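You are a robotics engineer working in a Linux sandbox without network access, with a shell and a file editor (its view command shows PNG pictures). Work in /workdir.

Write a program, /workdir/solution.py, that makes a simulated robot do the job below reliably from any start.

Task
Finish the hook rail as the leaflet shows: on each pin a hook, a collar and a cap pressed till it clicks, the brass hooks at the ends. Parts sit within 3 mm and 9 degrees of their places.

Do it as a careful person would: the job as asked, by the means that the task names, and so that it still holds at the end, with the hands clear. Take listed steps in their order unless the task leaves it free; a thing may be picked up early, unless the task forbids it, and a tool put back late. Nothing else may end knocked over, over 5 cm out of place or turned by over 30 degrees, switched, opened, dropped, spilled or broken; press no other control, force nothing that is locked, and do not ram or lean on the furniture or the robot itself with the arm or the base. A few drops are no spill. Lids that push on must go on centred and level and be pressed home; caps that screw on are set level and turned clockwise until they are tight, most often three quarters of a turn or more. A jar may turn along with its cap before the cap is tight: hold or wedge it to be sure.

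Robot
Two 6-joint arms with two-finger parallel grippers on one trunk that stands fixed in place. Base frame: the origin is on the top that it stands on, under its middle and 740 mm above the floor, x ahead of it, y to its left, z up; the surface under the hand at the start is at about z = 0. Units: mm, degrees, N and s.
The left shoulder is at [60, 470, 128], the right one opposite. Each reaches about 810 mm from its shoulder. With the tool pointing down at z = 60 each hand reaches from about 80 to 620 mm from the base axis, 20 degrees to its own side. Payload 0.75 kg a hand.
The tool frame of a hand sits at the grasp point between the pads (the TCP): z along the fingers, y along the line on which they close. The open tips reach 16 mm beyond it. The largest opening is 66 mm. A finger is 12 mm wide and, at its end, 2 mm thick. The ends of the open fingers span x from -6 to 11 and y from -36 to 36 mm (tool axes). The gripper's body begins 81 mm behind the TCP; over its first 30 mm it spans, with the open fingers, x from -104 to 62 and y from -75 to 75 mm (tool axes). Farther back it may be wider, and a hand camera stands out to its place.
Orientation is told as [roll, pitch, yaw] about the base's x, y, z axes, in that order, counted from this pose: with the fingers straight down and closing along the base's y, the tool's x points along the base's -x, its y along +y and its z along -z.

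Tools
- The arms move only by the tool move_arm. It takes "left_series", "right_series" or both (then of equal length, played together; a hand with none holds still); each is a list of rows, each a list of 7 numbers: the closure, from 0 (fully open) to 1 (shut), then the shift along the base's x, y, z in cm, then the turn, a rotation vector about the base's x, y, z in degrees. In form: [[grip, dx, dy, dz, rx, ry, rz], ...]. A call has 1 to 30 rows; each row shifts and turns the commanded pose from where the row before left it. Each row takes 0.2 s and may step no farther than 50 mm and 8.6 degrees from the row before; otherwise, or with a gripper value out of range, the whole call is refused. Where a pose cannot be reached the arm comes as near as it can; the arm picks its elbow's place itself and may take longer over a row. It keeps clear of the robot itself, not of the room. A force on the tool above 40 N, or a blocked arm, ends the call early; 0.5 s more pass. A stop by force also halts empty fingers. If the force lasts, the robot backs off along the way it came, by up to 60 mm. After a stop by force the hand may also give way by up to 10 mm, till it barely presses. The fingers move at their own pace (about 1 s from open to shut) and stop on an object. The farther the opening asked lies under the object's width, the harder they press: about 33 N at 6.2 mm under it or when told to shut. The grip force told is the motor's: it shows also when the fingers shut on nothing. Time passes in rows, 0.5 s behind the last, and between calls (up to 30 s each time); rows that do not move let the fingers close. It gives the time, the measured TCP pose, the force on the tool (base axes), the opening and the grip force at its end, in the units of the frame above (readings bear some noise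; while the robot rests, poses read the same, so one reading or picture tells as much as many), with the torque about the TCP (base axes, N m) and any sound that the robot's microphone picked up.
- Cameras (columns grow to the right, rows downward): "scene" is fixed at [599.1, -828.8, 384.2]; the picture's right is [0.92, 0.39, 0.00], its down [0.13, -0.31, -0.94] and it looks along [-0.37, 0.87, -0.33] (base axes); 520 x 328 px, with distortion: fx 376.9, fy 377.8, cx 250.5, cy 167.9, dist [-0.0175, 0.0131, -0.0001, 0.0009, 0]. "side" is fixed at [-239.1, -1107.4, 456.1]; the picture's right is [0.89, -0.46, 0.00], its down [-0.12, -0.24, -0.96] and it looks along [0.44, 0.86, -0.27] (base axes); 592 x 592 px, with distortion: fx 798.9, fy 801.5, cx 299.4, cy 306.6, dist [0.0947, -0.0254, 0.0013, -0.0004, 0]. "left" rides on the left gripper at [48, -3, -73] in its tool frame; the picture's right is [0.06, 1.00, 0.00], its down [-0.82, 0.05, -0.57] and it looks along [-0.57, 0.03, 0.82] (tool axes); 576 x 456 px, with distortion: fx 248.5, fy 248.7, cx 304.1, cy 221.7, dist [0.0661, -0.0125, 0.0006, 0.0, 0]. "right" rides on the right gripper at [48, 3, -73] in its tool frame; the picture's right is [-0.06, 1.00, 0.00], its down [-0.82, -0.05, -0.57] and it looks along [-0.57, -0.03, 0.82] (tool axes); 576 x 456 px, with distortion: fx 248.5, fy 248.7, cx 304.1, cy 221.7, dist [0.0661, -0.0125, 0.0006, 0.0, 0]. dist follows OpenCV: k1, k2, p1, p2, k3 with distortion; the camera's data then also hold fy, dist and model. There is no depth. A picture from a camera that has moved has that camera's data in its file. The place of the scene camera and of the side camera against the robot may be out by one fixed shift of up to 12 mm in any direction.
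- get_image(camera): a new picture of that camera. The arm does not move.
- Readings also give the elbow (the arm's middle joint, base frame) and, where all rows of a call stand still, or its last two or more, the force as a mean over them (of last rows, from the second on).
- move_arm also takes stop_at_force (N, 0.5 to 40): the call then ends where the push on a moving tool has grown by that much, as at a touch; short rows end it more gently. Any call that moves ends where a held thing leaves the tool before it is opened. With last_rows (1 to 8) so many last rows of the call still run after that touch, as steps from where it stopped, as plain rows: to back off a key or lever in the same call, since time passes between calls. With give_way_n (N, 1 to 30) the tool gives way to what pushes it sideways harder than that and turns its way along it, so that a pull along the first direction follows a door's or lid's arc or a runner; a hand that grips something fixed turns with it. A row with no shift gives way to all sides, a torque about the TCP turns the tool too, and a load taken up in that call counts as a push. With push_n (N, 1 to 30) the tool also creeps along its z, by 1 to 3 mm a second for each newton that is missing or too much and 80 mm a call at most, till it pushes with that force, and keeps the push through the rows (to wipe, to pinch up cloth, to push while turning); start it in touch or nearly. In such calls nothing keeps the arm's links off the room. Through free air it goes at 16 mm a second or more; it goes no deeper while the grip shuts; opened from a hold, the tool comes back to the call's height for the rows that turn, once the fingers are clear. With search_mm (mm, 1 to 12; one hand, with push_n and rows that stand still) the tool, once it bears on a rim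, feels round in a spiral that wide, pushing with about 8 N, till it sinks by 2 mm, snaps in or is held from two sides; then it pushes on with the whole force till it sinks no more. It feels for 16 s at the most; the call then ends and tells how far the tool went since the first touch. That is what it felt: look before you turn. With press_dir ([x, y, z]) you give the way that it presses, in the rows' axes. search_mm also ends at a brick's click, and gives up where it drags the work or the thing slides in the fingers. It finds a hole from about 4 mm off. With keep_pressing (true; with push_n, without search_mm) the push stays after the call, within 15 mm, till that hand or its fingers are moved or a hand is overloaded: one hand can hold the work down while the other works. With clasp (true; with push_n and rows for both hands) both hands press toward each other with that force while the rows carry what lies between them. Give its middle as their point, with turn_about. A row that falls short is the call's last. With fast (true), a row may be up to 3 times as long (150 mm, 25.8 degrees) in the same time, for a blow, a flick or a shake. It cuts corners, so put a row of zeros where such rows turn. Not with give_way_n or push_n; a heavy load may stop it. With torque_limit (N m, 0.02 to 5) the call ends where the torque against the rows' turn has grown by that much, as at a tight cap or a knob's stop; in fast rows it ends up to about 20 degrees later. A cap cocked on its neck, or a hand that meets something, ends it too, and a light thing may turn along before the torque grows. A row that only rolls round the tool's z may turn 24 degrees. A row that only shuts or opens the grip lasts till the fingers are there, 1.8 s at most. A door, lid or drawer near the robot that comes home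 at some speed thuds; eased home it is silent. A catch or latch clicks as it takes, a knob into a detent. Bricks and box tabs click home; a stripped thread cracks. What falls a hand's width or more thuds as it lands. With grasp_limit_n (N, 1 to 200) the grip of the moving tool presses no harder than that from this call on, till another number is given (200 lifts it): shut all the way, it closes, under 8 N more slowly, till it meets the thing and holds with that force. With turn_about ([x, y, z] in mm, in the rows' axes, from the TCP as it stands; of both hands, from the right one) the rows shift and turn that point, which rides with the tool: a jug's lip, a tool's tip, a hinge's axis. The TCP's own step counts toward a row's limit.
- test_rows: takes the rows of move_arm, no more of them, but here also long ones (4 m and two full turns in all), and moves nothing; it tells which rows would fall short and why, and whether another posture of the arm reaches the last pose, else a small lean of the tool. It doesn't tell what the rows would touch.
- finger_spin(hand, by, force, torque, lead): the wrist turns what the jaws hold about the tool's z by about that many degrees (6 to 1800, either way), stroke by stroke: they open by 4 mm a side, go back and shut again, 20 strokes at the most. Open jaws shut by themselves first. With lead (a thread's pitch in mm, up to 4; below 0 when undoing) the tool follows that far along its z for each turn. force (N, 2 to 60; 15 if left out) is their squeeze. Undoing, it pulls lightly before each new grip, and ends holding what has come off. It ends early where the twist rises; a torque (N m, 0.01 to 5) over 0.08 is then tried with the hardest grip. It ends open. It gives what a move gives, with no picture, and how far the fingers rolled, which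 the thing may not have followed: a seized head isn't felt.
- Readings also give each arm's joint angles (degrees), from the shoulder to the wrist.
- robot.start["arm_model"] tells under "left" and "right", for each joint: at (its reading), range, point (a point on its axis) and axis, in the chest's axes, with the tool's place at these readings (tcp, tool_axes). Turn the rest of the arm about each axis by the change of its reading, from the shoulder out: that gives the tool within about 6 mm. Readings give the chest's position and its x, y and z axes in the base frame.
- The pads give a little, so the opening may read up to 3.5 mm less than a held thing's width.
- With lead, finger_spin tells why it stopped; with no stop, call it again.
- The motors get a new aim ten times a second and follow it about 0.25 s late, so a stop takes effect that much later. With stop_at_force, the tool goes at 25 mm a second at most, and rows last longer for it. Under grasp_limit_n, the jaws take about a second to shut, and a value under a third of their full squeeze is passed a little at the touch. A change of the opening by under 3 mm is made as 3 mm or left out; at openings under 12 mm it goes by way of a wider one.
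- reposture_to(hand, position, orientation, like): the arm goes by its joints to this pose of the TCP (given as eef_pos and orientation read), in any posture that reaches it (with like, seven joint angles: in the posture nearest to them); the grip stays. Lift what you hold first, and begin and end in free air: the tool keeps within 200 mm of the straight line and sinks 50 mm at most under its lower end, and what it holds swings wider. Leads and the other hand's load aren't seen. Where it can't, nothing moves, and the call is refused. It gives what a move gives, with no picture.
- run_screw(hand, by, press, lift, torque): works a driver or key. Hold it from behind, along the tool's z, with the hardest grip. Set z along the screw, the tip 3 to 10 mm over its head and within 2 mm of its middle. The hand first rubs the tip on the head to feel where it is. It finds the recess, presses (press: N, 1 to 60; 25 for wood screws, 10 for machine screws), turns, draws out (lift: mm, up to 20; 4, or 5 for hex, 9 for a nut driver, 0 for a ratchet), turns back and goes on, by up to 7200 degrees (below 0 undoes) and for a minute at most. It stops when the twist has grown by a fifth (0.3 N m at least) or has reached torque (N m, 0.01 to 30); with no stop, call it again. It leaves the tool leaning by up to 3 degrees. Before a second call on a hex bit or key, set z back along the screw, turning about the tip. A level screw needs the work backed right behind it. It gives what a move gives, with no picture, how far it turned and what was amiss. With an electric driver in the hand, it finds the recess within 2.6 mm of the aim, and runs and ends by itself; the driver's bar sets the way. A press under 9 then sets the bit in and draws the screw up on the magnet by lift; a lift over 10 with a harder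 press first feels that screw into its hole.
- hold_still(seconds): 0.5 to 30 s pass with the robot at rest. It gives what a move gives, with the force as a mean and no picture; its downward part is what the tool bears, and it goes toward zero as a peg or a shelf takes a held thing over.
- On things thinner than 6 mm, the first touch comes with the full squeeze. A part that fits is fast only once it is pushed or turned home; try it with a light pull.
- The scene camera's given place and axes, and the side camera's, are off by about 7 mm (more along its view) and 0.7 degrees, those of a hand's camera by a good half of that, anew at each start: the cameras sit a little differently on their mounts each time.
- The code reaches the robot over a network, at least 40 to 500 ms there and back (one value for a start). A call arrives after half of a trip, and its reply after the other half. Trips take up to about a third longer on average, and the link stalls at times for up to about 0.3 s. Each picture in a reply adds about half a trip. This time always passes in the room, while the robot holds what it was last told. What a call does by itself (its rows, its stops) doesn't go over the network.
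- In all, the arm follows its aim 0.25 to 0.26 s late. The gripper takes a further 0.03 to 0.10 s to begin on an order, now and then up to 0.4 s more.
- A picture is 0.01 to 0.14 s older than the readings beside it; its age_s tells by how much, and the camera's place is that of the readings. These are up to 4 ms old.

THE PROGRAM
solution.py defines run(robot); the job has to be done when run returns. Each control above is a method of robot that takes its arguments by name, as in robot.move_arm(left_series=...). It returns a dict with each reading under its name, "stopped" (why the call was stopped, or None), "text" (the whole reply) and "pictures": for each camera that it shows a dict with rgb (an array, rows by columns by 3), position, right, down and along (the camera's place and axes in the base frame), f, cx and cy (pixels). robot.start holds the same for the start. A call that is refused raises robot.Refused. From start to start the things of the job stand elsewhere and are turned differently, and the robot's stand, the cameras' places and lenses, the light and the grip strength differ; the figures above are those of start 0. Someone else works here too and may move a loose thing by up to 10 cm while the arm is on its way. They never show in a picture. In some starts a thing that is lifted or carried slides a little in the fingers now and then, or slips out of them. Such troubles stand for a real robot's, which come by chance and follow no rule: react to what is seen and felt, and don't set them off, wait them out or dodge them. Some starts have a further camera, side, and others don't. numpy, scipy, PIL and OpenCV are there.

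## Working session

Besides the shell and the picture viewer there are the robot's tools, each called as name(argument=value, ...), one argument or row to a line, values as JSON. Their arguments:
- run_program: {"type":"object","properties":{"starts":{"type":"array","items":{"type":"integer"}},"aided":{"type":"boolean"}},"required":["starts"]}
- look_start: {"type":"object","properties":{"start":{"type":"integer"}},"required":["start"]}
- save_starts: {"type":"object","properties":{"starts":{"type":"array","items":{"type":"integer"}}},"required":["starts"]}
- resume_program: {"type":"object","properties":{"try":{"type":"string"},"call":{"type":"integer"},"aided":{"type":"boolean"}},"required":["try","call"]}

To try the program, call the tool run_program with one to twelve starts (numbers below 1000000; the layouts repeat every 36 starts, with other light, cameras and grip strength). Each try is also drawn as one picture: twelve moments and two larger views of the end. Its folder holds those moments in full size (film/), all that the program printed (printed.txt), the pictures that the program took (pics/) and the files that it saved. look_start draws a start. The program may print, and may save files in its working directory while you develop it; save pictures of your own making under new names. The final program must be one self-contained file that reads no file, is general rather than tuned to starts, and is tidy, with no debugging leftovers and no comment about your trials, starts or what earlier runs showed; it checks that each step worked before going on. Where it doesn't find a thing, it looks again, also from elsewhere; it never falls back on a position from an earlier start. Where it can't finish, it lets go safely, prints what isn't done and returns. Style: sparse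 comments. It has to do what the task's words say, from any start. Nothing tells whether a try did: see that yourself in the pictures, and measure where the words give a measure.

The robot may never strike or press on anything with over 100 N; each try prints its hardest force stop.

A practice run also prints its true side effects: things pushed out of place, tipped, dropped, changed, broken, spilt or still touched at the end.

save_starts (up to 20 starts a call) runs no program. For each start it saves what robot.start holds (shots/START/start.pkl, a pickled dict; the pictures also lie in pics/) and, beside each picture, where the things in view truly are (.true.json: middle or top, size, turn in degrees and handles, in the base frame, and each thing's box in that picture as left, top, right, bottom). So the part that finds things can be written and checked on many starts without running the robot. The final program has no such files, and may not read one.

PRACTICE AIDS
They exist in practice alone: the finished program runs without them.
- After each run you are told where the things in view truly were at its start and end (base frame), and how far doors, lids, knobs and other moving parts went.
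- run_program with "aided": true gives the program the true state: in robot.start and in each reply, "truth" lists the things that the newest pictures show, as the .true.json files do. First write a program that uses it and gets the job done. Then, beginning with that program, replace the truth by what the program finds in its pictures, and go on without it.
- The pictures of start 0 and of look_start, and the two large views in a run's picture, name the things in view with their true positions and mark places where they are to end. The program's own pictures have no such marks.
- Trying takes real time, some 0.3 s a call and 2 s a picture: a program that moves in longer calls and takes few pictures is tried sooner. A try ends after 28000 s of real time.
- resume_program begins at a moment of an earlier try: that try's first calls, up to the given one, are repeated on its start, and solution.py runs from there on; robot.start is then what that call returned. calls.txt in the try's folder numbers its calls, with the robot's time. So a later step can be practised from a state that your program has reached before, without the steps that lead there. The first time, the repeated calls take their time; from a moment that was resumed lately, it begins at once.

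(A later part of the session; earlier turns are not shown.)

View /tmp/a.png

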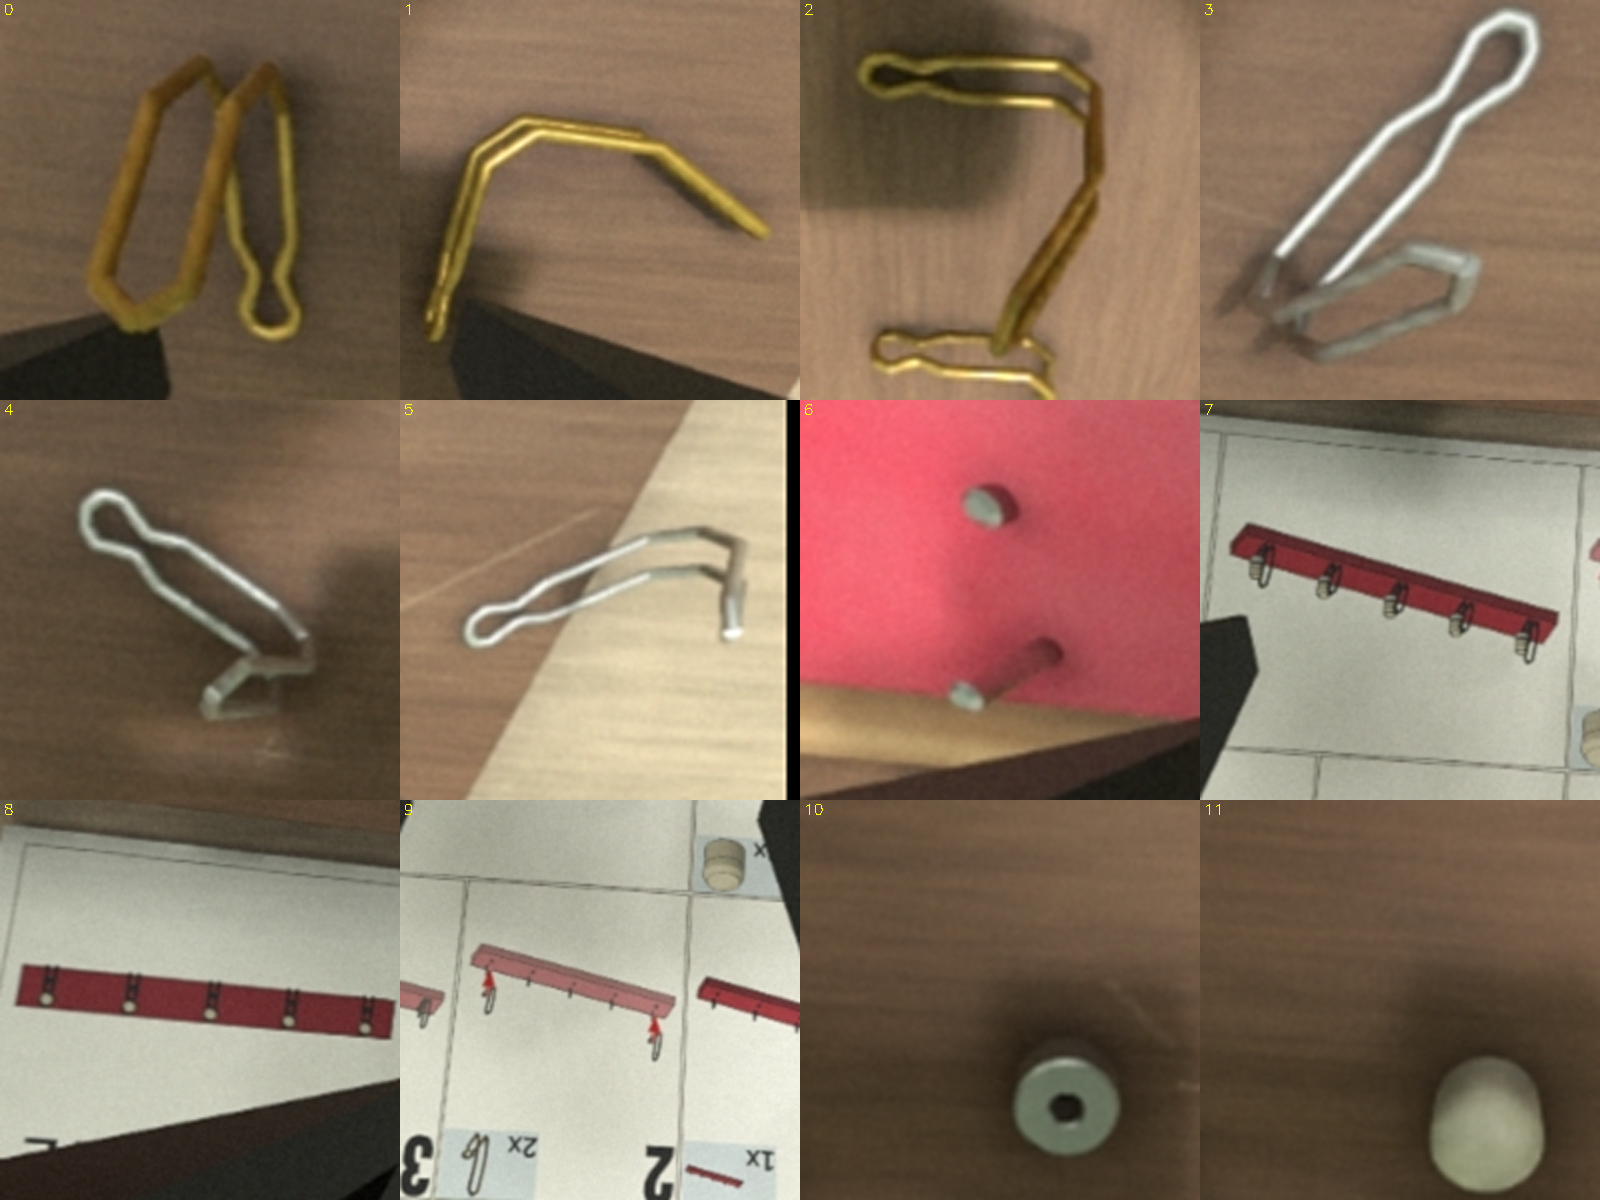

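```bash
cd /workdir; python3 -c "import torch" ; python3 -c "import mujoco"; python3 -c "import numba"; which gcc g++ cc clang; pip list 2>/dev/null | head -50; cat > /tmp/k.py <<'E'
import pickle, numpy as np
from scipy.spatial.transform import Rotation as Rot
np.set_printoptions(precision=2,suppress=True,linewidth=150)
for i in (0,1,23):
  s=pickle.load(open(f'shots/{i}/start.pkl','rb'))
  for h in ('left','right'):
    m=s['arm_model'][h]
    P=np.array(m['point']);A=np.array(m['axis']);q=np.array(m['at'])
    tcp=np.array(m['tcp']);T=np.array(m['tool_axes']).T
    # undo to zero
    P=P.copy();A=A.copy()
    for j in (0,1,3,4,5,6):
        R=Rot.from_rotvec(-A[j]/np.linalg.norm(A[j])*q[j],degrees=True).as_matrix(); c=P[j].copy()
        for k in range(j+1,7): P[k]=c+R@(P[k]-c); A[k]=R@A[k]
        tcp=c+R@(tcp-c); T=R@T
    print(i,h,'\n',np.hstack([P,A])[[0,1,3,4,5,6]],tcp,T.ravel())
    p=s['pictures'][h]; Rt=Rot.from_euler('xyz',s[h+'_orientation'],degrees=True).as_matrix()@np.diag([-1.,1,-1])
    print('cam',Rt.T@(p['position']-np.array(s[h+'_eef_pos'])),Rt.T@p['right'],Rt.T@p['along'],p['f'],p['cx'],p['cy'],p['dist'],p['rgb'].shape)
E
python3 /tmp/k.py | head -60
python3 - <<'E'
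import pickle, numpy as np
from scipy.spatial.transform import Rotation as Rot
np.set_printoptions(precision=2,suppress=True,linewidth=150)
for i in range(0,36,2):
    s=pickle.load(open(f'/workdir/shots/{i}/start.pkl','rb'));h='left'
    p=s['pictures'][h]; Rt=Rot.from_euler('xyz',s[h+'_orientation'],degrees=True).as_matrix()@np.diag([-1.,1,-1])
    print(i,Rt.T@(p['position']-np.array(s[h+'_eef_pos'])),Rt.T@p['right'],Rt.T@p['along'],p['f'],p['cx'],p['cy'],p['dist'][:2],p['rgb'].shape)
E
```

```text
0 left 
 [[ 60.   470.   -48.     0.     0.    -1.  ]
 [ 60.   470.     0.    -0.     1.     0.  ]
 [119.56 470.05 299.98  -0.     1.     0.  ]
 [119.56 470.04 500.05  -0.    -0.    -1.  ]
 [119.59 469.95 600.01  -0.     1.    -0.  ]
 [119.61 470.03 704.72  -0.     0.    -1.  ]] [119.56 470.01 799.73] [ 1.  0. -0. -0.  1. -0.  0.  0.  1.]
cam [ 46.93  -3.62 -72.34] [0.06 1.   0.  ] [-0.57  0.03  0.82] 248.5 304.1 221.7 [ 0.07 -0.01  0.    0.    0.  ] (456, 576, 3)
0 right 
 [[  60.   -470.    -48.      0.      0.      1.  ]
 [  60.   -470.      0.      0.      1.      0.  ]
 [ 119.51 -470.02  300.06    0.      1.     -0.  ]
 [ 119.56 -469.98  500.05   -0.     -0.      1.  ]
 [ 119.54 -470.03  600.04    0.      1.     -0.  ]
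 [ 119.48 -470.    704.74   -0.      0.      1.  ]] [ 119.42 -469.99  799.75] [ 1. -0. -0.  0.  1.  0.  0. -0.  1.]
cam [ 47.28   3.1  -72.77] [-0.06  1.    0.  ] [-0.57 -0.04  0.82] 248.5 304.1 221.7 [ 0.07 -0.01  0.    0.    0.  ] (456, 576, 3)
1 left 
 [[ 60.   470.   -48.     0.     0.    -1.  ]
 [ 60.   470.     0.    -0.     1.     0.  ]
 [119.52 470.05 300.03  -0.     1.    -0.  ]
 [119.51 470.04 500.08  -0.    -0.    -1.  ]
 [119.52 469.98 600.    -0.     1.    -0.  ]
 [119.48 470.03 704.71   0.    -0.    -1.  ]] [119.37 470.02 799.72] [ 1.  0. -0. -0.  1.  0.  0. -0.  1.]
cam [ 46.18  -3.35 -72.  ] [0.06 1.   0.  ] [-0.57  0.03  0.82] 248.5 304.1 221.7 [ 0.07 -0.01  0.    0.    0.  ] (456, 576, 3)
1 right 
 [[  60.   -470.    -48.      0.      0.      1.  ]
 [  60.   -470.      0.      0.      1.      0.  ]
 [ 119.54 -470.    300.01    0.      1.     -0.  ]
 [ 119.49 -469.94  500.05   -0.      0.      1.  ]
 [ 119.51 -469.98  599.99    0.      1.      0.  ]
 [ 119.45 -469.96  704.7    -0.      0.      1.  ]] [ 119.32 -470.01  799.71] [ 1. -0. -0.  0.  1.  0.  0. -0.  1.]
cam [ 47.33   3.42 -72.83] [-0.06  1.    0.  ] [-0.57 -0.03  0.82] 248.5 304.1 221.7 [ 0.07 -0.01  0.    0.    0.  ] (456, 576, 3)
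23 left 
 [[ 60.   470.   -48.     0.     0.    -1.  ]
 [ 60.   470.     0.     0.     1.     0.  ]
 [119.57 469.98 300.07   0.     1.    -0.  ]
 [119.61 470.03 500.07  -0.    -0.    -1.  ]
 [119.63 470.01 600.07   0.     1.    -0.  ]
 [119.6  469.98 704.78   0.    -0.    -1.  ]] [119.57 469.98 799.78] [ 1.  0. -0. -0.  1.  0.  0. -0.  1.]
cam [ 46.55  -2.75 -72.22] [0.06 1.   0.  ] [-0.57  0.03  0.82] 248.5 304.1 221.7 [ 0.07 -0.01  0.    0.    0.  ] (456, 576, 3)
23 right 
 [[  60.   -470.    -48.      0.      0.      1.  ]
 [  60.   -470.      0.     -0.      1.      0.  ]
 [ 119.49 -469.99  300.03   -0.      1.      0.  ]
 [ 119.5  -469.98  500.09   -0.      0.      1.  ]
 [ 119.49 -470.01  600.09    0.      1.     -0.  ]
 [ 119.51 -470.    704.79   -0.      0.      1.  ]] [ 119.41 -469.96  799.8 ] [ 1. -0. -0.  0.  1.  0.  0. -0.  1.]
cam [ 47.6    3.38 -72.79] [-0.06  1.    0.  ] [-0.57 -0.04  0.82] 248.5 304.1 221.7 [ 0.07 -0.01  0.    0.    0.  ] (456, 576, 3)
0 [ 46.93  -3.62 -72.34] [0.06 1.   0.  ] [-0.57  0.03  0.82] 248.5 304.1 221.7 [ 0.07 -0.01] (456, 576, 3)
2 [ 48.31  -3.54 -72.61] [ 0.06  1.   -0.  ] [-0.58  0.03  0.82] 248.5 304.1 221.7 [ 0.07 -0.01] (456, 576, 3)
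4 [ 47.8   -3.82 -72.41] [ 0.06  1.   -0.  ] [-0.57  0.03  0.82] 248.5 304.1 221.7 [ 0.07 -0.01] (456, 576, 3)
6 [ 48.72  -3.2  -72.12] [ 0.06  1.   -0.  ] [-0.57  0.04  0.82] 248.5 304.1 221.7 [ 0.07 -0.01] (456, 576, 3)
8 [ 46.71  -3.31 -72.4 ] [0.06 1.   0.  ] [-0.58  0.03  0.82] 248.5 304.1 221.7 [ 0.07 -0.01] (456, 576, 3)
10 [ 46.33  -3.12 -72.44] [ 0.06  1.   -0.  ] [-0.57  0.04  0.82] 248.5 304.1 221.7 [ 0.07 -0.01] (456, 576, 3)
12 [ 48.24  -1.97 -72.6 ] [0.06 1.   0.  ] [-0.57  0.03  0.82] 248.5 304.1 221.7 [ 0.07 -0.01] (456, 576, 3)
14 [ 49.17  -3.5  -72.39] [ 0.06  1.   -0.  ] [-0.57  0.04  0.82] 248.5 304.1 221.7 [ 0.07 -0.01] (456, 576, 3)
16 [ 48.11  -3.57 -72.4 ] [ 0.06  1.   -0.  ] [-0.57  0.04  0.82] 248.5 304.1 221.7 [ 0.07 -0.01] (456, 576, 3)
18 [ 48.31  -3.64 -72.31] [ 0.06  1.   -0.  ] [-0.57  0.03  0.82] 248.5 304.1 221.7 [ 0.07 -0.01] (456, 576, 3)
20 [ 48.6   -2.53 -72.19] [ 0.06  1.   -0.  ] [-0.57  0.04  0.82] 248.5 304.1 221.7 [ 0.07 -0.01] (456, 576, 3)
22 [ 47.9   -2.12 -72.39] [0.06 1.   0.  ] [-0.58  0.03  0.82] 248.5 304.1 221.7 [ 0.07 -0.01] (456, 576, 3)
24 [ 47.91  -1.64 -72.29] [ 0.06  1.   -0.  ] [-0.57  0.03  0.82] 248.5 304.1 221.7 [ 0.07 -0.01] (456, 576, 3)
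26 [ 48.4   -3.05 -72.69] [0.06 1.   0.  ] [-0.57  0.03  0.82] 248.5 304.1 221.7 [ 0.07 -0.01] (456, 576, 3)
28 [ 48.7   -3.3  -72.51] [ 0.06  1.   -0.  ] [-0.57  0.04  0.82] 248.5 304.1 221.7 [ 0.07 -0.01] (456, 576, 3)
30 [ 46.38  -4.27 -70.32] [ 0.06  1.   -0.  ] [-0.57  0.04  0.82] 248.5 304.1 221.7 [ 0.07 -0.01] (456, 576, 3)
32 [ 46.63  -2.79 -72.54] [0.06 1.   0.  ] [-0.57  0.03  0.82] 248.5 304.1 221.7 [ 0.07 -0.01] (456, 576, 3)
34 [ 48.51  -3.87 -72.3 ] [0.06 1.   0.  ] [-0.57  0.03  0.82] 248.5 304.1 221.7 [ 0.07 -0.01] (456, 576, 3)Traceback (most recent call last):
  File "<string>", line 1, in <module>
    import torch
ModuleNotFoundError: No module named 'torch'
Traceback (most recent call last):
  File "<string>", line 1, in <module>
    import numba
ModuleNotFoundError: No module named 'numba'
which: no gcc in (/usr/local/sbin:/usr/local/bin:/usr/sbin:/usr/bin:/sbin:/bin)
which: no g++ in (/usr/local/sbin:/usr/local/bin:/usr/sbin:/usr/bin:/sbin:/bin)
which: no cc in (/usr/local/sbin:/usr/local/bin:/usr/sbin:/usr/bin:/sbin:/bin)
which: no clang in (/usr/local/sbin:/usr/local/bin:/usr/sbin:/usr/bin:/sbin:/bin)
```

```bash
cd /workdir; python3 -c "import mujoco; print(mujoco.__version__)"; cat > tools/kin.py <<'E'
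import numpy as np
from scipy.spatial.transform import Rotation as Rot
R0=np.diag([-1.,1,-1])
def rx(a): c,s=np.cos(a),np.sin(a); return np.array([[1,0,0],[0,c,-s],[0,s,c]])
def ry(a): c,s=np.cos(a),np.sin(a); return np.array([[c,0,s],[0,1,0],[-s,0,c]])
def rz(a): c,s=np.cos(a),np.sin(a); return np.array([[c,-s,0],[s,c,0],[0,0,1]])
UP=np.array([59.5,0,300.]); FORE=300.; HAND=199.75
def shoulder(h): return np.array([60.,470. if h=='left' else -470.,128.])
def fk(h,q):
    """q radians, in right-handed convention (z up for roll joints)"""
    R=rz(q[0])@ry(q[1]); p=shoulder(h)+R@UP
    R=R@ry(q[2]); p=p+R[:,2]*FORE
    R=R@rz(q[3])@ry(q[4])@rz(q[5])
    return p+R[:,2]*HAND,R
def ik(h,p,R):
    w=np.asarray(p,float)-R[:,2]*HAND-shoulder(h)
    q0=np.arctan2(w[1],w[0]); r=np.hypot(w[0],w[1]); d=np.hypot(r,w[2]); L=np.linalg.norm(UP); a0=np.arctan2(UP[0],UP[2])
    c=(d*d-L*L-FORE**2)/(2*L*FORE)
    if abs(c)>1: return None
    e=np.arccos(c)
    q1=np.arctan2(r,w[2])-np.arctan2(FORE*np.sin(e),L+FORE*np.cos(e))-a0
    q2=e+a0
    M=(rz(q0)@ry(q1+q2)).T@R
    q4=np.arccos(np.clip(M[2,2],-1,1)); q3=np.arctan2(M[1,2],M[0,2]); q5=np.arctan2(M[2,1],-M[2,0])
    return np.array([q0,q1,q2,q3,q4,q5])
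def qread(h,r):
    q=np.radians(np.array(r[h+'_joint angles'])[[0,1,3,4,5,6]])
    if h=='left': q=q*[-1,1,1,-1,1,-1]
    return q
def pose(r,h):
    return np.array(r[h+'_eef_pos']), Rot.from_euler('xyz',r[h+'_orientation'],degrees=True).as_matrix()@R0
def rpy(a): return Rot.from_euler('xyz',a,degrees=True).as_matrix()@R0
def jac(h,q):
    p,R=fk(h,q); J=np.zeros((6,6))
    for j in range(6):
        d=np.array(q,float); d[j]+=1e-6; p2,R2=fk(h,d)
        J[:3,j]=(p2-p)/1e-6; J[3:,j]=Rot.from_matrix(R2@R.T).as_rotvec()/1e-6
    return J
E
cat > /tmp/body.py <<'E'
import pickle, time
def run(robot):
    log=[]
    cmd={h:list(pose(robot.start,h)) for h in ('left','right')}
    rail=[t for t in robot.start['truth'] if 'rail' in t['name']][0]['centre']
    def slim(r): return {k:v for k,v in r.items() if k not in('text',)}
    log.append(('start',None,None,slim(robot.start)))
    def rows(h,p,R,g,extra):
        dp=np.array(p)-cmd[h][0]; dr=Rot.from_matrix(R@cmd[h][1].T).as_rotvec(degrees=True)
        n=int(max(1,np.ceil(np.linalg.norm(dp)/40),np.ceil(np.linalg.norm(dr)/8)))
        cmd[h]=[np.array(p,float),R]
        return [list(map(float,x)) for x in [[g,*(dp/n/10),*(dr/n)]]*n+[[g,0,0,0,0,0,0]]*extra]
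    def go(h,p,R,g=0,extra=1,tag='move'):
        r=robot.move_arm(**{h+'_series':rows(h,p,R,g,extra)})
        log.append((tag,h,(cmd[h][0].copy(),cmd[h][1].copy()),slim(r)))
        if r['stopped']: print('stopped',r['stopped'])
        return r
    def pic(h):
        r=robot.get_image(camera=h); log.append(('pic',h,None,slim(r))); return r
    rng=np.random.default_rng(1)
    t0=time.time()
    go('right',[300,-330,230],rpy([0,0,0]))
    for h,sg in (('left',1),('right',-1)):
        ys=[y for y in rail[1]+np.array([-160,-80,0,80,160]) if y*sg>0]
        y=ys[len(ys)//2]
        go(h,[rail[0],y,200],rpy([0,0,0]))
        q=ik(h,[rail[0]+10,y,110],rpy([0,0,0]))
        go(h,*fk(h,q),extra=3)
        seq=[1]*6+[-1]*12+[1]*6
        step=np.radians([0.2,0.35,0.35,0.35,0.35,0.35])
        for s in seq:
            q=q+s*step*[1,1,-1,1,1,1]
            go(h,*fk(h,q),extra=0,tag='step')
        for k in range(3):
            r=robot.hold_still(seconds=2.0); log.append(('hold',h,(cmd[h][0].copy(),cmd[h][1].copy()),slim(r)))
        for k in range(14):
            y=ys[k%len(ys)] if k<10 else ys[0]
            p=np.array([rail[0]+10+rng.uniform(-10,20),y+rng.uniform(-10,10),rng.choice([85,100,150])])
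            go(h,p,rpy([rng.uniform(-8,8),rng.uniform(-8,8),[0,0,20,-30,50,-60,0][k%7]]),g=[0,0,0.3,0.5,0.77,0.8,1][k%7],extra=4); pic(h)
        go(h,[rail[0],ys[0],160],rpy([0,0,0]))
        go(h,[rail[0],ys[0],160],rpy([0,0,-sg*90]))
        for k in range(6):
            y=ys[k%len(ys)]
            go(h,[rail[0]-25+rng.uniform(-10,10),y,rng.choice([85,100,150])],rpy([rng.uniform(-5,5),rng.uniform(-5,5),-sg*(170+rng.uniform(-20,10))]),extra=2); pic(h)
        go(h,[300,sg*330,230],rpy([0,0,-sg*90]))
        print('t',time.time()-t0)
    pickle.dump(log,open('log.pkl','wb'))
E
cat tools/kin.py /tmp/body.py > solution.py
python3 - <<'E'
import sys,pickle; sys.path.insert(0,'tools')
from kin import *
s=pickle.load(open('shots/0/start.pkl','rb'))
for h in('left','right'):
    print(np.degrees(qread(h,s)),np.degrees(ik(h,*pose(s,h))),fk(h,qread(h,s))[0],pose(s,h)[0])
    for yaw in (-170,-90,90,170): print(yaw,np.degrees(ik(h,[350,100 if h=='left' else -100,100],rpy([0,0,yaw]))).round(1))
E
```

```text
3.10.0
[-54.   29.3  47.3  -0.  104.4 -53.9] [-5.39730548e+01  2.91859523e+01  4.74129617e+01  7.60515781e-03
  1.04261280e+02 -5.39681823e+01] [346.28051471  75.96867537 230.30731979] [346.5  76.1 230.7]
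-170 [-51.9  24.8  79.8   0.   75.4 118.1]
-90 [-51.9  24.8  79.8   0.   75.4  38.1]
90 [ -51.9   24.8   79.8    0.    75.4 -141.9]
170 [-51.9  24.8  79.8   0.   75.4 138.1]
[49.2  0.9 81.3  0.1 98.3 49.1] [4.92762154e+01 8.96368003e-01 8.12077416e+01 3.12219575e-02
 9.83190260e+01 4.91798332e+01] [ 294.76512349 -197.49403009  268.00098023] [ 294.7 -197.2  268.5]
-170 [  51.9   24.8   79.8    0.    75.4 -138.1]
-90 [ 51.9  24.8  79.8   0.   75.4 141.9]
90 [ 51.9  24.8  79.8   0.   75.4 -38.1]
170 [  51.9   24.8   79.8    0.    75.4 -118.1]
```

```bash
cd /workdir; sed -i 's/\[85,100,150\]/[90,105,150]/g' /tmp/body.py; cat tools/kin.py /tmp/body.py > solution.py
```

```text
(no output)
```

run_program(
  starts=[0,1,13],
  aided=true,
)

```text
start 0: the program ran to its end; ended at 180 s after 145 calls; force stops 0; side effects: none; picture: runs/004_start0/film.png
truly, at the start (base frame, mm): tall brass hook middle [309.0, 360.0, 47.0], turned -90.0 degrees; metal collar middle [509.0, -216.0, 23.0], turned 174.0 degrees; short steel hook middle [421.0, 445.0, 38.0], turned -147.0 degrees; metal collar middle [509.0, -302.0, 23.0], turned -18.0 degrees; short steel hook middle [385.0, 345.0, 38.0], turned 57.0 degrees; metal collar middle [429.0, -406.0, 23.0], turned -114.0 degrees; short steel hook middle [424.0, 284.0, 38.0], turned 150.0 degrees; metal collar middle [390.0, -244.0, 23.0], turned -166.0 degrees; tall brass hook middle [309.0, 290.0, 47.0], turned -90.0 degrees; metal collar middle [410.0, -340.0, 23.0], turned -90.0 degrees; cream dome cap middle [308.0, -174.0, 26.0], turned 98.0 degrees; cream dome cap middle [331.0, -280.0, 26.0], turned -81.0 degrees; cream dome cap middle [361.0, -398.0, 26.0], turned -16.0 degrees; cream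 dome cap middle [275.0, -259.0, 26.0], turned 14.0 degrees; cream dome cap middle [290.0, -397.0, 26.0], turned 171.0 degrees; pinned red rail middle [365.0, 10.0, 36.0], turned -90.0 degrees
truly, at the end (base frame, mm): tall brass hook middle [309.0, 360.0, 47.0], turned -90.0 degrees; metal collar middle [509.0, -216.0, 23.0], turned 174.0 degrees; short steel hook middle [421.0, 445.0, 38.0], turned -147.0 degrees; metal collar middle [509.0, -302.0, 23.0], turned -18.0 degrees; short steel hook middle [385.0, 345.0, 38.0], turned 57.0 degrees; metal collar middle [429.0, -406.0, 23.0], turned -114.0 degrees; short steel hook middle [424.0, 284.0, 38.0], turned 150.0 degrees; metal collar middle [390.0, -244.0, 23.0], turned -166.0 degrees; tall brass hook middle [309.0, 290.0, 47.0], turned -90.0 degrees; metal collar middle [410.0, -340.0, 23.0], turned -90.0 degrees; cream dome cap middle [308.0, -174.0, 26.0], turned 98.0 degrees; cream dome cap middle [331.0, -280.0, 26.0], turned -81.0 degrees; cream dome cap middle [361.0, -398.0, 26.0], turned -16.0 degrees; cream dome cap middle [275.0, -259.0, 26.0], turned 14.0 degrees; cream dome cap middle [290.0, -397.0, 26.0], turned 171.0 degrees; green cloth middle [343.0, -612.0, 19.0], its own corners [[441.0, -693.0, 1.0], [351.0, -553.0, 4.0], [385.0, -521.0, 18.0], [211.0, -714.0, 1.0]], 31% lying open
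t 125.85345482826233
t 245.99246096611023

start 1: the program ran to its end; ended at 207 s after 145 calls; force stops 0; side effects: none; picture: runs/004_start1/film.png
truly, at the start (base frame, mm): tall brass hook middle [309.0, 410.0, 47.0], turned -90.0 degrees; metal collar middle [465.0, -200.0, 23.0], turned -90.0 degrees; short steel hook middle [379.0, 417.0, 38.0], turned 131.0 degrees; metal collar middle [509.0, -255.0, 23.0], turned -42.0 degrees; short steel hook middle [447.0, 400.0, 38.0], turned -99.0 degrees; metal collar middle [466.0, -376.0, 23.0], turned 13.0 degrees; short steel hook middle [425.0, 334.0, 38.0], turned -99.0 degrees; metal collar middle [427.0, -237.0, 23.0], turned -69.0 degrees; tall brass hook middle [309.0, 340.0, 47.0], turned -90.0 degrees; metal collar middle [405.0, -331.0, 23.0], turned 92.0 degrees; cream dome cap middle [371.0, -187.0, 26.0], turned -78.0 degrees; cream dome cap middle [335.0, -260.0, 26.0], turned -90.0 degrees; cream dome cap middle [365.0, -322.0, 26.0], turned 146.0 degrees; cream dome cap middle [255.0, -164.0, 26.0], turned -126.0 degrees; cream dome cap middle [280.0, -290.0, 26.0], turned -90.0 degrees; pinned red rail middle [365.0, 60.0, 36.0], turned -90.0 degrees
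truly, at the end (base frame, mm): tall brass hook middle [309.0, 410.0, 47.0], turned -90.0 degrees; metal collar middle [465.0, -200.0, 23.0], turned -90.0 degrees; short steel hook middle [379.0, 417.0, 38.0], turned 131.0 degrees; metal collar middle [509.0, -255.0, 23.0], turned -42.0 degrees; short steel hook middle [447.0, 400.0, 38.0], turned -99.0 degrees; metal collar middle [466.0, -376.0, 23.0], turned 13.0 degrees; short steel hook middle [425.0, 334.0, 38.0], turned -99.0 degrees; metal collar middle [427.0, -237.0, 23.0], turned -69.0 degrees; tall brass hook middle [309.0, 340.0, 47.0], turned -90.0 degrees; metal collar middle [405.0, -331.0, 23.0], turned 92.0 degrees; cream dome cap middle [371.0, -187.0, 26.0], turned -78.0 degrees; cream dome cap middle [335.0, -260.0, 26.0], turned -90.0 degrees; cream dome cap middle [365.0, -322.0, 26.0], turned 146.0 degrees; cream dome cap middle [255.0, -164.0, 26.0], turned -126.0 degrees; cream dome cap middle [280.0, -290.0, 26.0], turned -90.0 degrees; green cloth middle [343.0, -562.0, 19.0], its own corners [[441.0, -643.0, 1.0], [351.0, -503.0, 4.0], [385.0, -471.0, 18.0], [211.0, -664.0, 1.0]], 31% lying open
t 136.83242964744568
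t 267.2715485095978

start 13: the program ran to its end; ended at 181 s after 145 calls; force stops 0; side effects: none; picture: runs/004_start13/film.png
truly, at the start (base frame, mm): tall brass hook middle [309.0, 310.0, 47.0], turned -90.0 degrees; metal collar middle [458.0, -263.0, 23.0], turned -11.0 degrees; short steel hook middle [510.0, 385.0, 38.0], turned 62.0 degrees; metal collar middle [481.0, -333.0, 23.0], turned 8.0 degrees; short steel hook middle [432.0, 280.0, 38.0], turned -90.0 degrees; metal collar middle [445.0, -380.0, 23.0], turned 81.0 degrees; short steel hook middle [498.0, 255.0, 38.0], turned 106.0 degrees; metal collar middle [427.0, -308.0, 23.0], turned -109.0 degrees; tall brass hook middle [309.0, 240.0, 47.0], turned -90.0 degrees; metal collar middle [410.0, -390.0, 23.0], turned -90.0 degrees; cream dome cap middle [302.0, -181.0, 26.0], turned 70.0 degrees; cream dome cap middle [380.0, -324.0, 26.0], turned -89.0 degrees; cream dome cap middle [344.0, -387.0, 26.0], turned 103.0 degrees; cream dome cap middle [250.0, -293.0, 26.0], turned -116.0 degrees; cream dome cap middle [280.0, -390.0, 26.0], turned -90.0 degrees; pinned red rail middle [365.0, -40.0, 36.0], turned -90.0 degrees
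truly, at the end (base frame, mm): tall brass hook middle [309.0, 310.0, 47.0], turned -90.0 degrees; metal collar middle [458.0, -263.0, 23.0], turned -11.0 degrees; short steel hook middle [510.0, 385.0, 38.0], turned 62.0 degrees; metal collar middle [481.0, -333.0, 23.0], turned 8.0 degrees; short steel hook middle [432.0, 280.0, 38.0], turned -90.0 degrees; metal collar middle [445.0, -380.0, 23.0], turned 81.0 degrees; short steel hook middle [498.0, 255.0, 38.0], turned 106.0 degrees; metal collar middle [427.0, -308.0, 23.0], turned -109.0 degrees; tall brass hook middle [309.0, 240.0, 47.0], turned -90.0 degrees; metal collar middle [410.0, -390.0, 23.0], turned -90.0 degrees; cream dome cap middle [302.0, -181.0, 26.0], turned 70.0 degrees; cream dome cap middle [380.0, -324.0, 26.0], turned -89.0 degrees; cream dome cap middle [344.0, -387.0, 26.0], turned 103.0 degrees; cream dome cap middle [250.0, -293.0, 26.0], turned -116.0 degrees; cream dome cap middle [280.0, -390.0, 26.0], turned -90.0 degrees; pinned red rail middle [365.0, -40.0, 36.0], turned -90.0 degrees
t 125.85004329681396
t 246.40538024902344
```

```bash
cd /workdir; ls -la --time-style=full-iso runs/*/printed.txt runs/*/solution.py
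```

```text
-rw-r--r-- 1 agent agent 4523 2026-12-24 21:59:49.054804368 +0000 runs/003_start0/printed.txt
-rw-r--r-- 1 agent agent 2459 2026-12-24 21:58:23.589262370 +0000 runs/003_start0/solution.py
-rw-r--r-- 1 agent agent   42 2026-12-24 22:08:19.718781434 +0000 runs/004_start0/printed.txt
-rw-r--r-- 1 agent agent 4205 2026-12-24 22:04:12.374834892 +0000 runs/004_start0/solution.py
-rw-r--r-- 1 agent agent   41 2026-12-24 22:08:39.858780530 +0000 runs/004_start1/printed.txt
-rw-r--r-- 1 agent agent 4205 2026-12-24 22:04:11.201126883 +0000 runs/004_start1/solution.py
-rw-r--r-- 1 agent agent   42 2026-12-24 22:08:19.306781453 +0000 runs/004_start13/printed.txt
-rw-r--r-- 1 agent agent 4205 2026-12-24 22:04:11.509602897 +0000 runs/004_start13/solution.py
```

```bash
cd /workdir; cat > /tmp/fr.py <<'E'
import sys,pickle; sys.path.insert(0,'tools')
from kin import *
np.set_printoptions(precision=2,suppress=True,linewidth=170)
log=pickle.load(open(f'runs/004_start{sys.argv[1]}/log.pkl','rb'))
prev=None
for tag,h,c,r in log:
    if c is None or h!=sys.argv[2]: continue
    qc=ik(h,*c); qm=ik(h,*pose(r,h)); 
    e=(np.degrees(qc-qm)+180)%360-180
    d=(np.degrees(qm-prev)+180)%360-180 if prev is not None else 0*e
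    prev=qm
    J=jac(h,qm); F=np.array(r.get(h+'_mean force',r[h+'_contact_force'])); T=np.array(r[h+'_wrist_torque'])
    tau=J[:3].T@F/1000+J[3:].T@T
    print(tag[:4],'err',e,'dq',d,'tau',tau)
E
python3 /tmp/fr.py 0 left
```

```text
move err [ 0.2  -1.31  0.24 -0.06 -0.29  0.19] dq [ 0. -0.  0. -0. -0.  0.] tau [-0.49 -1.07 -4.28 -0.17 -3.26 -0.  ]
move err [ 0.26  1.18 -0.77 -0.04  0.02  0.26] dq [  0.85  -0.28  14.63  -0.02 -16.13   0.83] tau [-0.28 -1.63 -2.32 -0.08 -0.94 -0.04]
step err [ 0.17  1.55 -1.21  0.16  0.56 -0.05] dq [ 0.29 -0.03  0.09  0.15 -0.19  0.67] tau [ 0.03 -0.61  0.37 -0.06  0.57 -0.03]
step err [ 0.27  1.58 -1.5   0.13  0.58  0.27] dq [ 0.09  0.33 -0.06  0.38  0.33  0.03] tau [-0.32  0.9   2.7  -0.2   1.67 -0.  ]
step err [ 0.23  1.64 -1.72  0.14  0.85  0.44] dq [ 0.24  0.29 -0.13  0.34  0.08  0.18] tau [ 0.01  0.36  2.52 -0.12  1.81 -0.05]
step err [ 0.23  1.45 -1.79  0.18  0.66  0.14] dq [ 0.2   0.54 -0.28  0.31  0.54  0.65] tau [-0.13  1.06  4.08 -0.19  2.71 -0.03]
step err [ 0.16  1.36 -1.6   0.34  0.56  0.24] dq [ 0.28  0.44 -0.54  0.2   0.46  0.25] tau [ 0.02  1.26  4.25 -0.15  2.76 -0.07]
step err [ 0.09  1.29 -1.48  0.41  0.43 -0.04] dq [ 0.26  0.42 -0.48  0.28  0.48  0.63] tau [-0.14  1.6   4.15 -0.15  2.51 -0.05]
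step err [-0.13  0.91 -1.09  0.03  0.49 -0.4 ] dq [ 0.03  0.03 -0.04  0.02 -0.42  0.01] tau [-0.36 -1.69 -2.26 -0.11 -0.91  0.02]
step err [-0.3   0.59 -0.93  0.11  0.46 -0.38] dq [-0.04 -0.03  0.19 -0.43 -0.32 -0.37] tau [ 0.34 -1.32 -2.72  0.23 -1.51  0.03]
step err [-0.21  0.26 -0.64  0.06  0.16 -0.39] dq [-0.29 -0.03  0.06 -0.29 -0.04 -0.34] tau [ 0.39 -0.19 -0.58  0.2  -0.46  0.02]
step err [-0.27 -0.06 -0.67  0.15  0.19 -0.28] dq [-0.14 -0.02  0.38 -0.44 -0.38 -0.47] tau [ 0.24 -0.73 -3.27  0.17 -2.21  0.02]
step err [-0.16 -0.37 -0.43 -0.13 -0.02 -0.43] dq [-0.31 -0.04  0.11 -0.07 -0.14 -0.2 ] tau [ 0.   -0.55 -2.62  0.09 -1.78  0.02]
step err [-0.11 -0.76 -0.67 -0.25  0.21 -0.07] dq [-0.25  0.04  0.59 -0.24 -0.58 -0.71] tau [-0.23 -0.49 -3.07 -0.   -2.24  0.01]
step err [-0.09 -0.77 -0.64 -0.27  0.21 -0.26] dq [-0.22 -0.34  0.31 -0.33 -0.36 -0.16] tau [-0.62 -1.03 -4.49 -0.13 -3.07  0.06]
step err [-0.28 -0.84 -0.57  0.07  0.22 -0.33] dq [-0.   -0.28  0.28 -0.69 -0.35 -0.28] tau [ 0.2  -1.07 -4.27  0.14 -2.84  0.07]
step err [-0.21 -0.96 -0.4  -0.1   0.2  -0.44] dq [-0.27 -0.23  0.18 -0.18 -0.33 -0.24] tau [ 0.09 -0.83 -4.22  0.08 -2.92  0.03]
step err [-0.01 -1.02 -0.3  -0.32 -0.03 -0.01] dq [-0.4  -0.3   0.24 -0.13 -0.12 -0.78] tau [ 0.34 -0.58 -4.21  0.17 -3.07  0.04]
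step err [-0.08 -0.93 -0.42  0.01  0.02 -0.27] dq [-0.13 -0.44  0.47 -0.68 -0.4  -0.1 ] tau [ 0.34 -0.9  -4.12  0.12 -2.81 -0.01]
step err [-0.15 -0.84 -0.49 -0.11  0.13 -0.13] dq [-0.14 -0.43  0.42 -0.23 -0.46 -0.49] tau [-0.1  -0.51 -3.99 -0.04 -2.87  0.03]
step err [ 0.09 -0.45 -0.92 -0.05  0.48  0.31] dq [-0.04 -0.04  0.09  0.29 -0.01 -0.09] tau [-0.01  0.53 -1.56 -0.06 -1.66  0.01]
step err [ 0.08 -0.08 -1.3   0.31  0.82 -0.05] dq [ 0.21 -0.02  0.03 -0.01  0.01  0.71] tau [-0.54  0.76 -0.62 -0.16 -1.03 -0.01]
step err [ 0.23  0.26 -1.59  0.2   0.71  0.34] dq [ 0.05  0.01 -0.06  0.46  0.46 -0.04] tau [-0.42  0.75  1.31 -0.24  0.56 -0.04]
step err [ 0.16  0.7  -1.91  0.05  0.95  0.01] dq [ 0.27 -0.08 -0.03  0.5   0.11  0.67] tau [-0.    2.27  3.13 -0.03  1.29 -0.05]
step err [ 0.09  1.05 -1.35  0.34  0.31  0.12] dq [ 0.27 -0.   -0.91  0.06  0.99  0.24] tau [-0.48  1.82  4.29 -0.24  2.46 -0.03]
step err [ 0.14  1.37 -1.56  0.18  0.56  0.11] dq [ 0.15  0.02 -0.14  0.51  0.1   0.36] tau [-0.36  0.61  1.79 -0.16  1.3  -0.01]
hold err [ 0.15  1.31 -1.41  0.1   0.53  0.13] dq [-0.01  0.06 -0.15  0.08  0.03 -0.02] tau [-0.13  1.12  3.36 -0.11  2.18 -0.07]
hold err [ 0.09  1.32 -1.41  0.17  0.61  0.06] dq [ 0.06 -0.    0.01 -0.07 -0.08  0.07] tau [-0.23  0.63  2.55 -0.13  1.74 -0.03]
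hold err [ 0.07  1.28 -1.4   0.17  0.63  0.14] dq [ 0.02  0.03 -0.02  0.   -0.02 -0.08] tau [-0.18 -0.04  1.19 -0.06  1.08 -0.01]
move err [-0.04  1.23 -1.82 -0.01  0.84 -0.46] dq [ -6.47  21.   -32.87   6.64  16.48  -5.65] tau [ 0.46  2.35  4.29 -0.11  3.46  0.03]
move err [ 0.15 -0.69 -1.01 -0.1   0.67  0.34] dq [  7.76 -19.26  36.78  -7.98 -21.17   7.2 ] tau [-0.09 -0.46 -3.64 -0.04 -2.53 -0.02]
move err [ 0.08 -0.78  0.22 -0.18  0.03 -0.33] dq [  7.59 -15.06  10.82  -3.77   4.16 -11.26] tau [-0.03 -0.29 -3.42 -0.09 -2.54  0.06]
move err [-0.33  1.35 -2.09  0.64  0.65 -0.02] dq [-12.18  25.95 -35.03  -0.11   5.    36.54] tau [-0.19  2.24  4.64  0.07  3.42 -0.04]
move err [ 0.68 -1.33  0.12 -1.06 -0.66  0.37] dq [  1.62 -11.31  24.9    7.42 -11.43 -78.4 ] tau [-0.2  -0.47 -3.88 -0.07 -2.72  0.02]
move err [-0.34 -1.42  0.96  1.42 -1.04 -0.59] dq [  9.8  -10.61   4.35   0.22   8.88 119.42] tau [-0.29 -0.36 -3.68 -0.15 -2.74 -0.03]
move err [-0.06  1.18 -1.7  -0.    0.63 -0.31] dq [-15.67  24.4  -30.96   3.12   2.36 -75.49] tau [ 0.4   2.24  4.72 -0.11  3.45  0.02]
move err [ 0.09 -1.34  0.13  0.01  0.29  0.09] dq [10.21 -8.13  5.73 -9.11 12.28 10.24] tau [ 0.12 -1.02 -4.33 -0.02 -3.67 -0.02]
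move err [ 0.22 -0.61 -0.11 -0.13 -0.17  0.44] dq [  6.32 -21.63  33.17  -3.1  -20.23   7.63] tau [ 0.17 -0.33 -3.28 -0.05 -2.05 -0.02]
move err [ 0.02  1.21 -1.67 -0.52  0.59 -0.06] dq [-10.52  31.85 -45.68   1.01  13.67 -31.95] tau [-0.4   2.21  4.45  0.02  3.55  0.06]Traceback (most recent call last):
  File "/tmp/fr.py", line 9, in <module>
    e=(np.degrees(qc-qm)+180)%360-180
                  ~~^~~
TypeError: unsupported operand type(s) for -: 'NoneType' and 'float'
```

```bash
cd /workdir; cat > /tmp/fr.py <<'E'
import sys,pickle; sys.path.insert(0,'tools')
from kin import *
np.set_printoptions(precision=2,suppress=True,linewidth=170)
log=pickle.load(open(f'runs/004_start{sys.argv[1]}/log.pkl','rb'))
prev=None
for tag,h,c,r in log:
    if c is None or h!=sys.argv[2]: continue
    qc=ik(h,*c); qm=qread(h,r)
    if qc is None: continue
    e=(np.degrees(qc-qm)+180)%360-180
    d=(np.degrees(qm-prev)+180)%360-180 if prev is not None else 0*e
    prev=qm
    F=np.array(r.get(h+'_mean force',r[h+'_contact_force'])); T=np.array(r[h+'_wrist_torque'])
    print(tag[:1],e.round(1),d.round(1) if tag!='move' else np.sign(d).astype(int),(pose(r,h)[0]-fk(h,qm)[0]).round(1),F.round(0))
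E
python3 /tmp/fr.py 1 right | tr -s ' '
```

```text
m [ 0.1 -0.9 1. -0.2 -0.6 0.1] [0 0 0 0 0 0] [-0.1 -0.1 -0.3] [7. 5. 5.]
m [-0.3 -1.8 0.3 -0.1 -0.2 -0.4] [ 1 1 -1 -1 1 1] [ 0.1 -0.4 -0.4] [12. 17. 2.]
s [-0.1 -1.5 -0.1 0.2 0.1 -0. ] [0. 0. 0.1 0. 0. 0. ] [ 0.2 -0.3 -0.1] [ 3. 6. -2.]
s [ 0.1 -1. -0.9 0.2 0.7 0.2] [ 0. -0.1 0.4 0.4 -0.2 0.1] [-0.3 -0.1 -0.3] [11. 16. 2.]
s [ 0.1 -0.7 -1.3 0.2 1. -0. ] [0.2 0. 0.1 0.4 0. 0.6] [-0. 0. -0.2] [ 8. 12. 1.]
s [ 0.1 -0.3 -1.7 0.2 0.9 0.1] [0.2 0. 0. 0.3 0.5 0.2] [0.1 0.3 0.3] [-4. -6. -5.]
s [ 0.1 0. -1.7 0.2 0.9 0.3] [ 0.2 0. -0.3 0.3 0.3 0.2] [-0.2 -0.1 0.2] [ 1. -0. -1.]
s [ 0. 0.4 -2. 0.2 1. -0.1] [ 0.3 0. -0.1 0.4 0.3 0.7] [ 0.5 -0.3 0.4] [ -7. -11. -4.]
s [-0.2 0. -1.2 -0.2 0.4 -0.4] [ 0. 0. -0.4 0. 0.2 0. ] [ 0.6 -0.3 0. ] [ -6. -10. -3.]
s [-0.2 -0.3 -0.9 0. 0.3 -0.2] [-0.2 0. 0. -0.5 -0.2 -0.6] [-0. 0.4 0.1] [5. 8. 3.]
s [-0.3 -0.7 -0.7 0.1 0.3 -0.3] [-0.1 0. 0.2 -0.4 -0.4 -0.2] [ 0.4 -0.1 0.3] [ 9. 12. 2.]
s [-0.2 -1. -0.5 -0.2 0.2 -0.4] [-0.3 0. 0.1 -0.1 -0.2 -0.3] [ 0.2 -0. 0.5] [ 7. 12. 2.]
s [-0.2 -1.3 -0.6 -0.2 0.2 -0. ] [-0.2 -0.1 0.5 -0.4 -0.4 -0.7] [ 0.6 -0.4 -0.2] [6. 9. 0.]
s [-0.2 -1.6 -0.5 -0.3 0.3 -0.2] [-0.2 0. 0.2 -0.2 -0.4 -0.2] [ 0.4 -0.4 0.2] [11. 16. 1.]
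s [-0.1 -1.5 -0.9 -0.3 0.4 -0.3] [-0.3 -0.5 0.8 -0.3 -0.5 -0.2] [-0.2 0.1 0.1] [12. 18. 1.]
s [-0.3 -1.2 -1.5 -0.1 1.1 -0.1] [ 0. -0.6 0.9 -0.6 -1. -0.6] [ 0.5 -0.1 -0.4] [12. 19. 2.]
s [-0.2 -1.4 -1.2 -0.2 0.8 -0.1] [-0.3 -0.2 0.1 -0.2 -0.1 -0.3] [ 0.1 -0.2 -0.2] [10. 14. 0.]
s [-0.1 -1.6 -0.9 -0.3 0.5 -0.3] [-0.3 -0.1 0. -0.3 0. -0.2] [-0.4 0.2 0.2] [ 9. 12. -1.]
s [-0.2 -1.1 -1.4 -0.1 0.9 -0. ] [-0.1 -0.9 0.9 -0.6 -0.8 -0.6] [-0.1 0.4 0.1] [12. 18. 3.]
s [-0.2 -1.3 -1.1 -0.3 0.6 -0.2] [-0.2 -0.1 0. -0.1 0. -0.2] [ 0.3 0.1 -0.1] [12. 17. 2.]
s [ 0. -1. -1.4 -0.1 0.7 0.2] [0. 0. 0. 0.1 0.2 0. ] [ 0.5 -0. 0.2] [ 2. 2. -3.]
s [ 0. -0.6 -1.8 -0.1 1. 0.2] [0.2 0. 0. 0.4 0.1 0.3] [0.1 0.3 0.5] [ 1. 2. -2.]
s [-0.1 -0.2 -1.8 0.2 0.8 -0.1] [ 0.3 -0.1 -0.3 0.1 0.5 0.7] [ 0.3 -0.3 -0.4] [-2. -4. -2.]
s [ 0. 0.2 -1.9 0.2 0.9 0.1] [ 0.1 0. -0.3 0.3 0.3 0.1] [ 0.4 -0.1 0.1] [-5. -9. -4.]
s [ 0. 0.5 -2.2 0.2 1.2 0.3] [0.2 0. 0. 0.3 0. 0.2] [-0. 0.2 0.2] [-0. -1. -0.]
s [ 0. 0.9 -2. 0.3 1.2 -0.1] [ 0.2 0. -0.6 0.3 0.4 0.7] [-0. -0.3 0. ] [-5. -8. -2.]
h [ 0. 0.9 -2. 0.3 1.2 -0.2] [0. 0. 0. 0. 0. 0.1] [-0.3 0.1 0.1] [-4. -6. -2.]
h [-0.1 0.8 -1.9 0.3 1.1 -0.2] [ 0.1 0.1 -0.1 0. 0.1 0. ] [ 0.5 -0. 0.6] [-3. -5. -1.]
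h [-0.1 0.8 -1.5 0.1 0.7 -0.2] [ 0. 0. -0.4 0.2 0.4 0. ] [ 0.2 -0.2 -0.1] [-6. -9. -2.]
m [ 0.3 -1.2 -0.8 -0.2 0.7 0.6] [-1 -1 1 -1 -1 -1] [-0.1 0.3 0.2] [10. 12. 0.]
m [ 0.2 1.4 -2.4 -0.1 0.8 0.3] [ 1 1 -1 1 -1 1] [0.1 0.5 0.3] [ -9. -12. -2.]
m [ 0.3 -0.9 -1.4 -0.8 0.5 0.3] [-1 -1 1 1 -1 -1] [-0.2 0.2 -0.1] [ 9. 10. -1.]
m [-0.2 1.3 -2.4 0.3 1.2 -0.3] [ 1 1 -1 -1 1 1] [ 0.5 -0.3 -0.1] [-10. -14. -3.]
m [ 0.2 -1.2 -0.8 -1. 0.2 0.7] [-1 -1 1 -1 -1 -1] [ 0.5 -0.2 0.3] [ 9. 11. -0.]
m [-0.3 1.4 -2.6 1.3 1. -0. ] [ 1 1 -1 1 1 1] [-0.2 0.1 0.1] [-11. -16. -3.]
m [-0.2 -1.2 -0.6 0.1 0.5 -0.4] [-1 -1 1 1 -1 -1] [ 0.1 -0.1 -0.3] [10. 12. 1.]
m [ 0. 1.6 -2.8 -0. 1.6 0.1] [ 1 1 -1 -1 1 1] [0.2 0.1 0.6] [-10. -14. -3.]
m [-0. -1.2 -0.6 -0.4 0.3 -0.1] [-1 -1 1 -1 -1 -1] [-0.1 -0.1 0.3] [ 9. 11. 0.]
m [ 0. 2. -3.8 -0.2 2. -0.2] [ 1 1 -1 1 1 -1] [0.5 0.1 0.6] [-11. -14. -3.]
m [-0.2 -1.5 -0.2 0.2 0.1 -0.1] [-1 -1 1 -1 -1 1] [0.1 0. 0.5] [ 9. 11. 0.]
m [ 0.6 -1.8 0.4 -1.3 -0.3 0.5] [ 1 -1 1 -1 1 -1] [ 0.4 -0.2 0.2] [ 9. 11. 1.]
m [-0.6 0.6 -0.5 1.2 -0.2 -0.3] [-1 1 -1 1 1 1] [-0.1 -0.3 -0.4] [ -9. -10. -4.]
m [ 0.3 1.4 -1.4 -0.3 0.9 -0.1] [ 1 1 1 -1 -1 -1] [0.1 0.5 0.5] [2. 2. 4.]
m [ 0. -0.9 -1.9 -0.2 1. 0.1] [-1 -1 -1 1 1 -1] [-0.2 -0.1 -0.2] [-0. -1. -6.]
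m [ 0.4 -0.9 0.3 -1.1 -1.2 0.2] [-1 0 -1 1 1 -1] [0.1 0.1 0.3] [-4. -6. -5.]
m [ 0.2 -1. 2.2 -0.4 -3.1 -0.3] [ 1 1 -1 1 1 -1] [ 0.1 0.1 -0.3] [-7. -8. -2.]
m [ 0.1 -1.1 2.2 -0.1 -3.1 -0. ] [ 1 1 -1 -1 -1 -1] [-0.2 0. -0.5] [ -8. -13. -2.]
m [-0. -3.3 2.4 -0.2 -3.1 0.2] [-1 -1 1 1 -1 1] [-0.1 0. 0.4] [ 9. 12. 2.]
m [ 0.2 -1.6 3.1 -0.3 -3.6 -0. ] [ 1 1 -1 -1 1 -1] [-0.4 0.3 -0.4] [ -8. -13. -4.]
m [-0.3 -2.9 2.1 0.1 -2.8 -0.1] [-1 -1 1 1 -1 1] [ 0.3 -0.2 0.5] [ 8. 12. 2.]
m [ 0.4 -1.2 2.3 -1. -3. 0.8] [ 1 1 -1 -1 1 1] [ 0.1 -0.3 -0.2] [ -8. -13. -3.]
m [ 0.3 -2. 2.2 -0.7 -2. 0.8] [-1 -1 1 1 1 1] [0.2 0.3 0.4] [7. 4. 3.]
```

```bash
cd /workdir; cat > /tmp/body.py <<'E'
import pickle, time
def run(robot):
    log=[]
    cmd={h:list(pose(robot.start,h)) for h in ('left','right')}
    def slim(r): return {k:v for k,v in r.items() if k not in('text','truth','pictures')}
    log.append(('start',None,None,slim(robot.start)))
    def rows(h,p,R,g,extra):
        dp=np.array(p)-cmd[h][0]; dr=Rot.from_matrix(R@cmd[h][1].T).as_rotvec(degrees=True)
        n=int(max(1,np.ceil(np.linalg.norm(dp)/40),np.ceil(np.linalg.norm(dr)/8)))
        cmd[h]=[np.array(p,float),R]
        return [list(map(float,x)) for x in [[g,*(dp/n/10),*(dr/n)]]*n+[[g,0,0,0,0,0,0]]*extra]
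    def go(h,p,R,g=0,extra=1,tag='move'):
        r=robot.move_arm(**{h+'_series':rows(h,p,R,g,extra)})
        log.append((tag,h,(cmd[h][0].copy(),cmd[h][1].copy()),slim(r)))
        if r['stopped']: print('stopped',r['stopped'])
        return r
    h='left'
    print(robot.test_rows(left_series=[[0,0,0,0,0,0,0]])['text'])
    print(robot.test_rows(left_series=[[0,40,0,0,0,0,0]])['text'])
    print(robot.test_rows(left_series=[[0,0,0,-40,0,0,0]]))
    for k in range(4): go(h,*cmd[h],extra=0,tag='zero')
    go(h,[378,140,180],rpy([0,0,0]))
    go(h,[378,140,120],rpy([0,0,0]))
    for k in range(10): go(h,*cmd[h],extra=0,tag='zero')
    for k in range(8):
        r=robot.hold_still(seconds=1.0); log.append(('hold',h,(cmd[h][0].copy(),cmd[h][1].copy()),slim(r)))
    u=np.array([318,-330,0.]); u/=np.linalg.norm(u); t=np.array([-u[1],u[0],0])
    for nm,d,n in (('z',np.array([0,0,-1.]),20),('r',u*0.7,20),('R',-u*0.7,24),('t',t*0.4,14),('T',-t*0.4,14)):
        for k in range(n): go(h,cmd[h][0]+d,cmd[h][1],extra=0,tag=nm)
    pickle.dump(log,open('log.pkl','wb'))
E
cat tools/kin.py /tmp/body.py > solution.py
```

```text
(no output)
```

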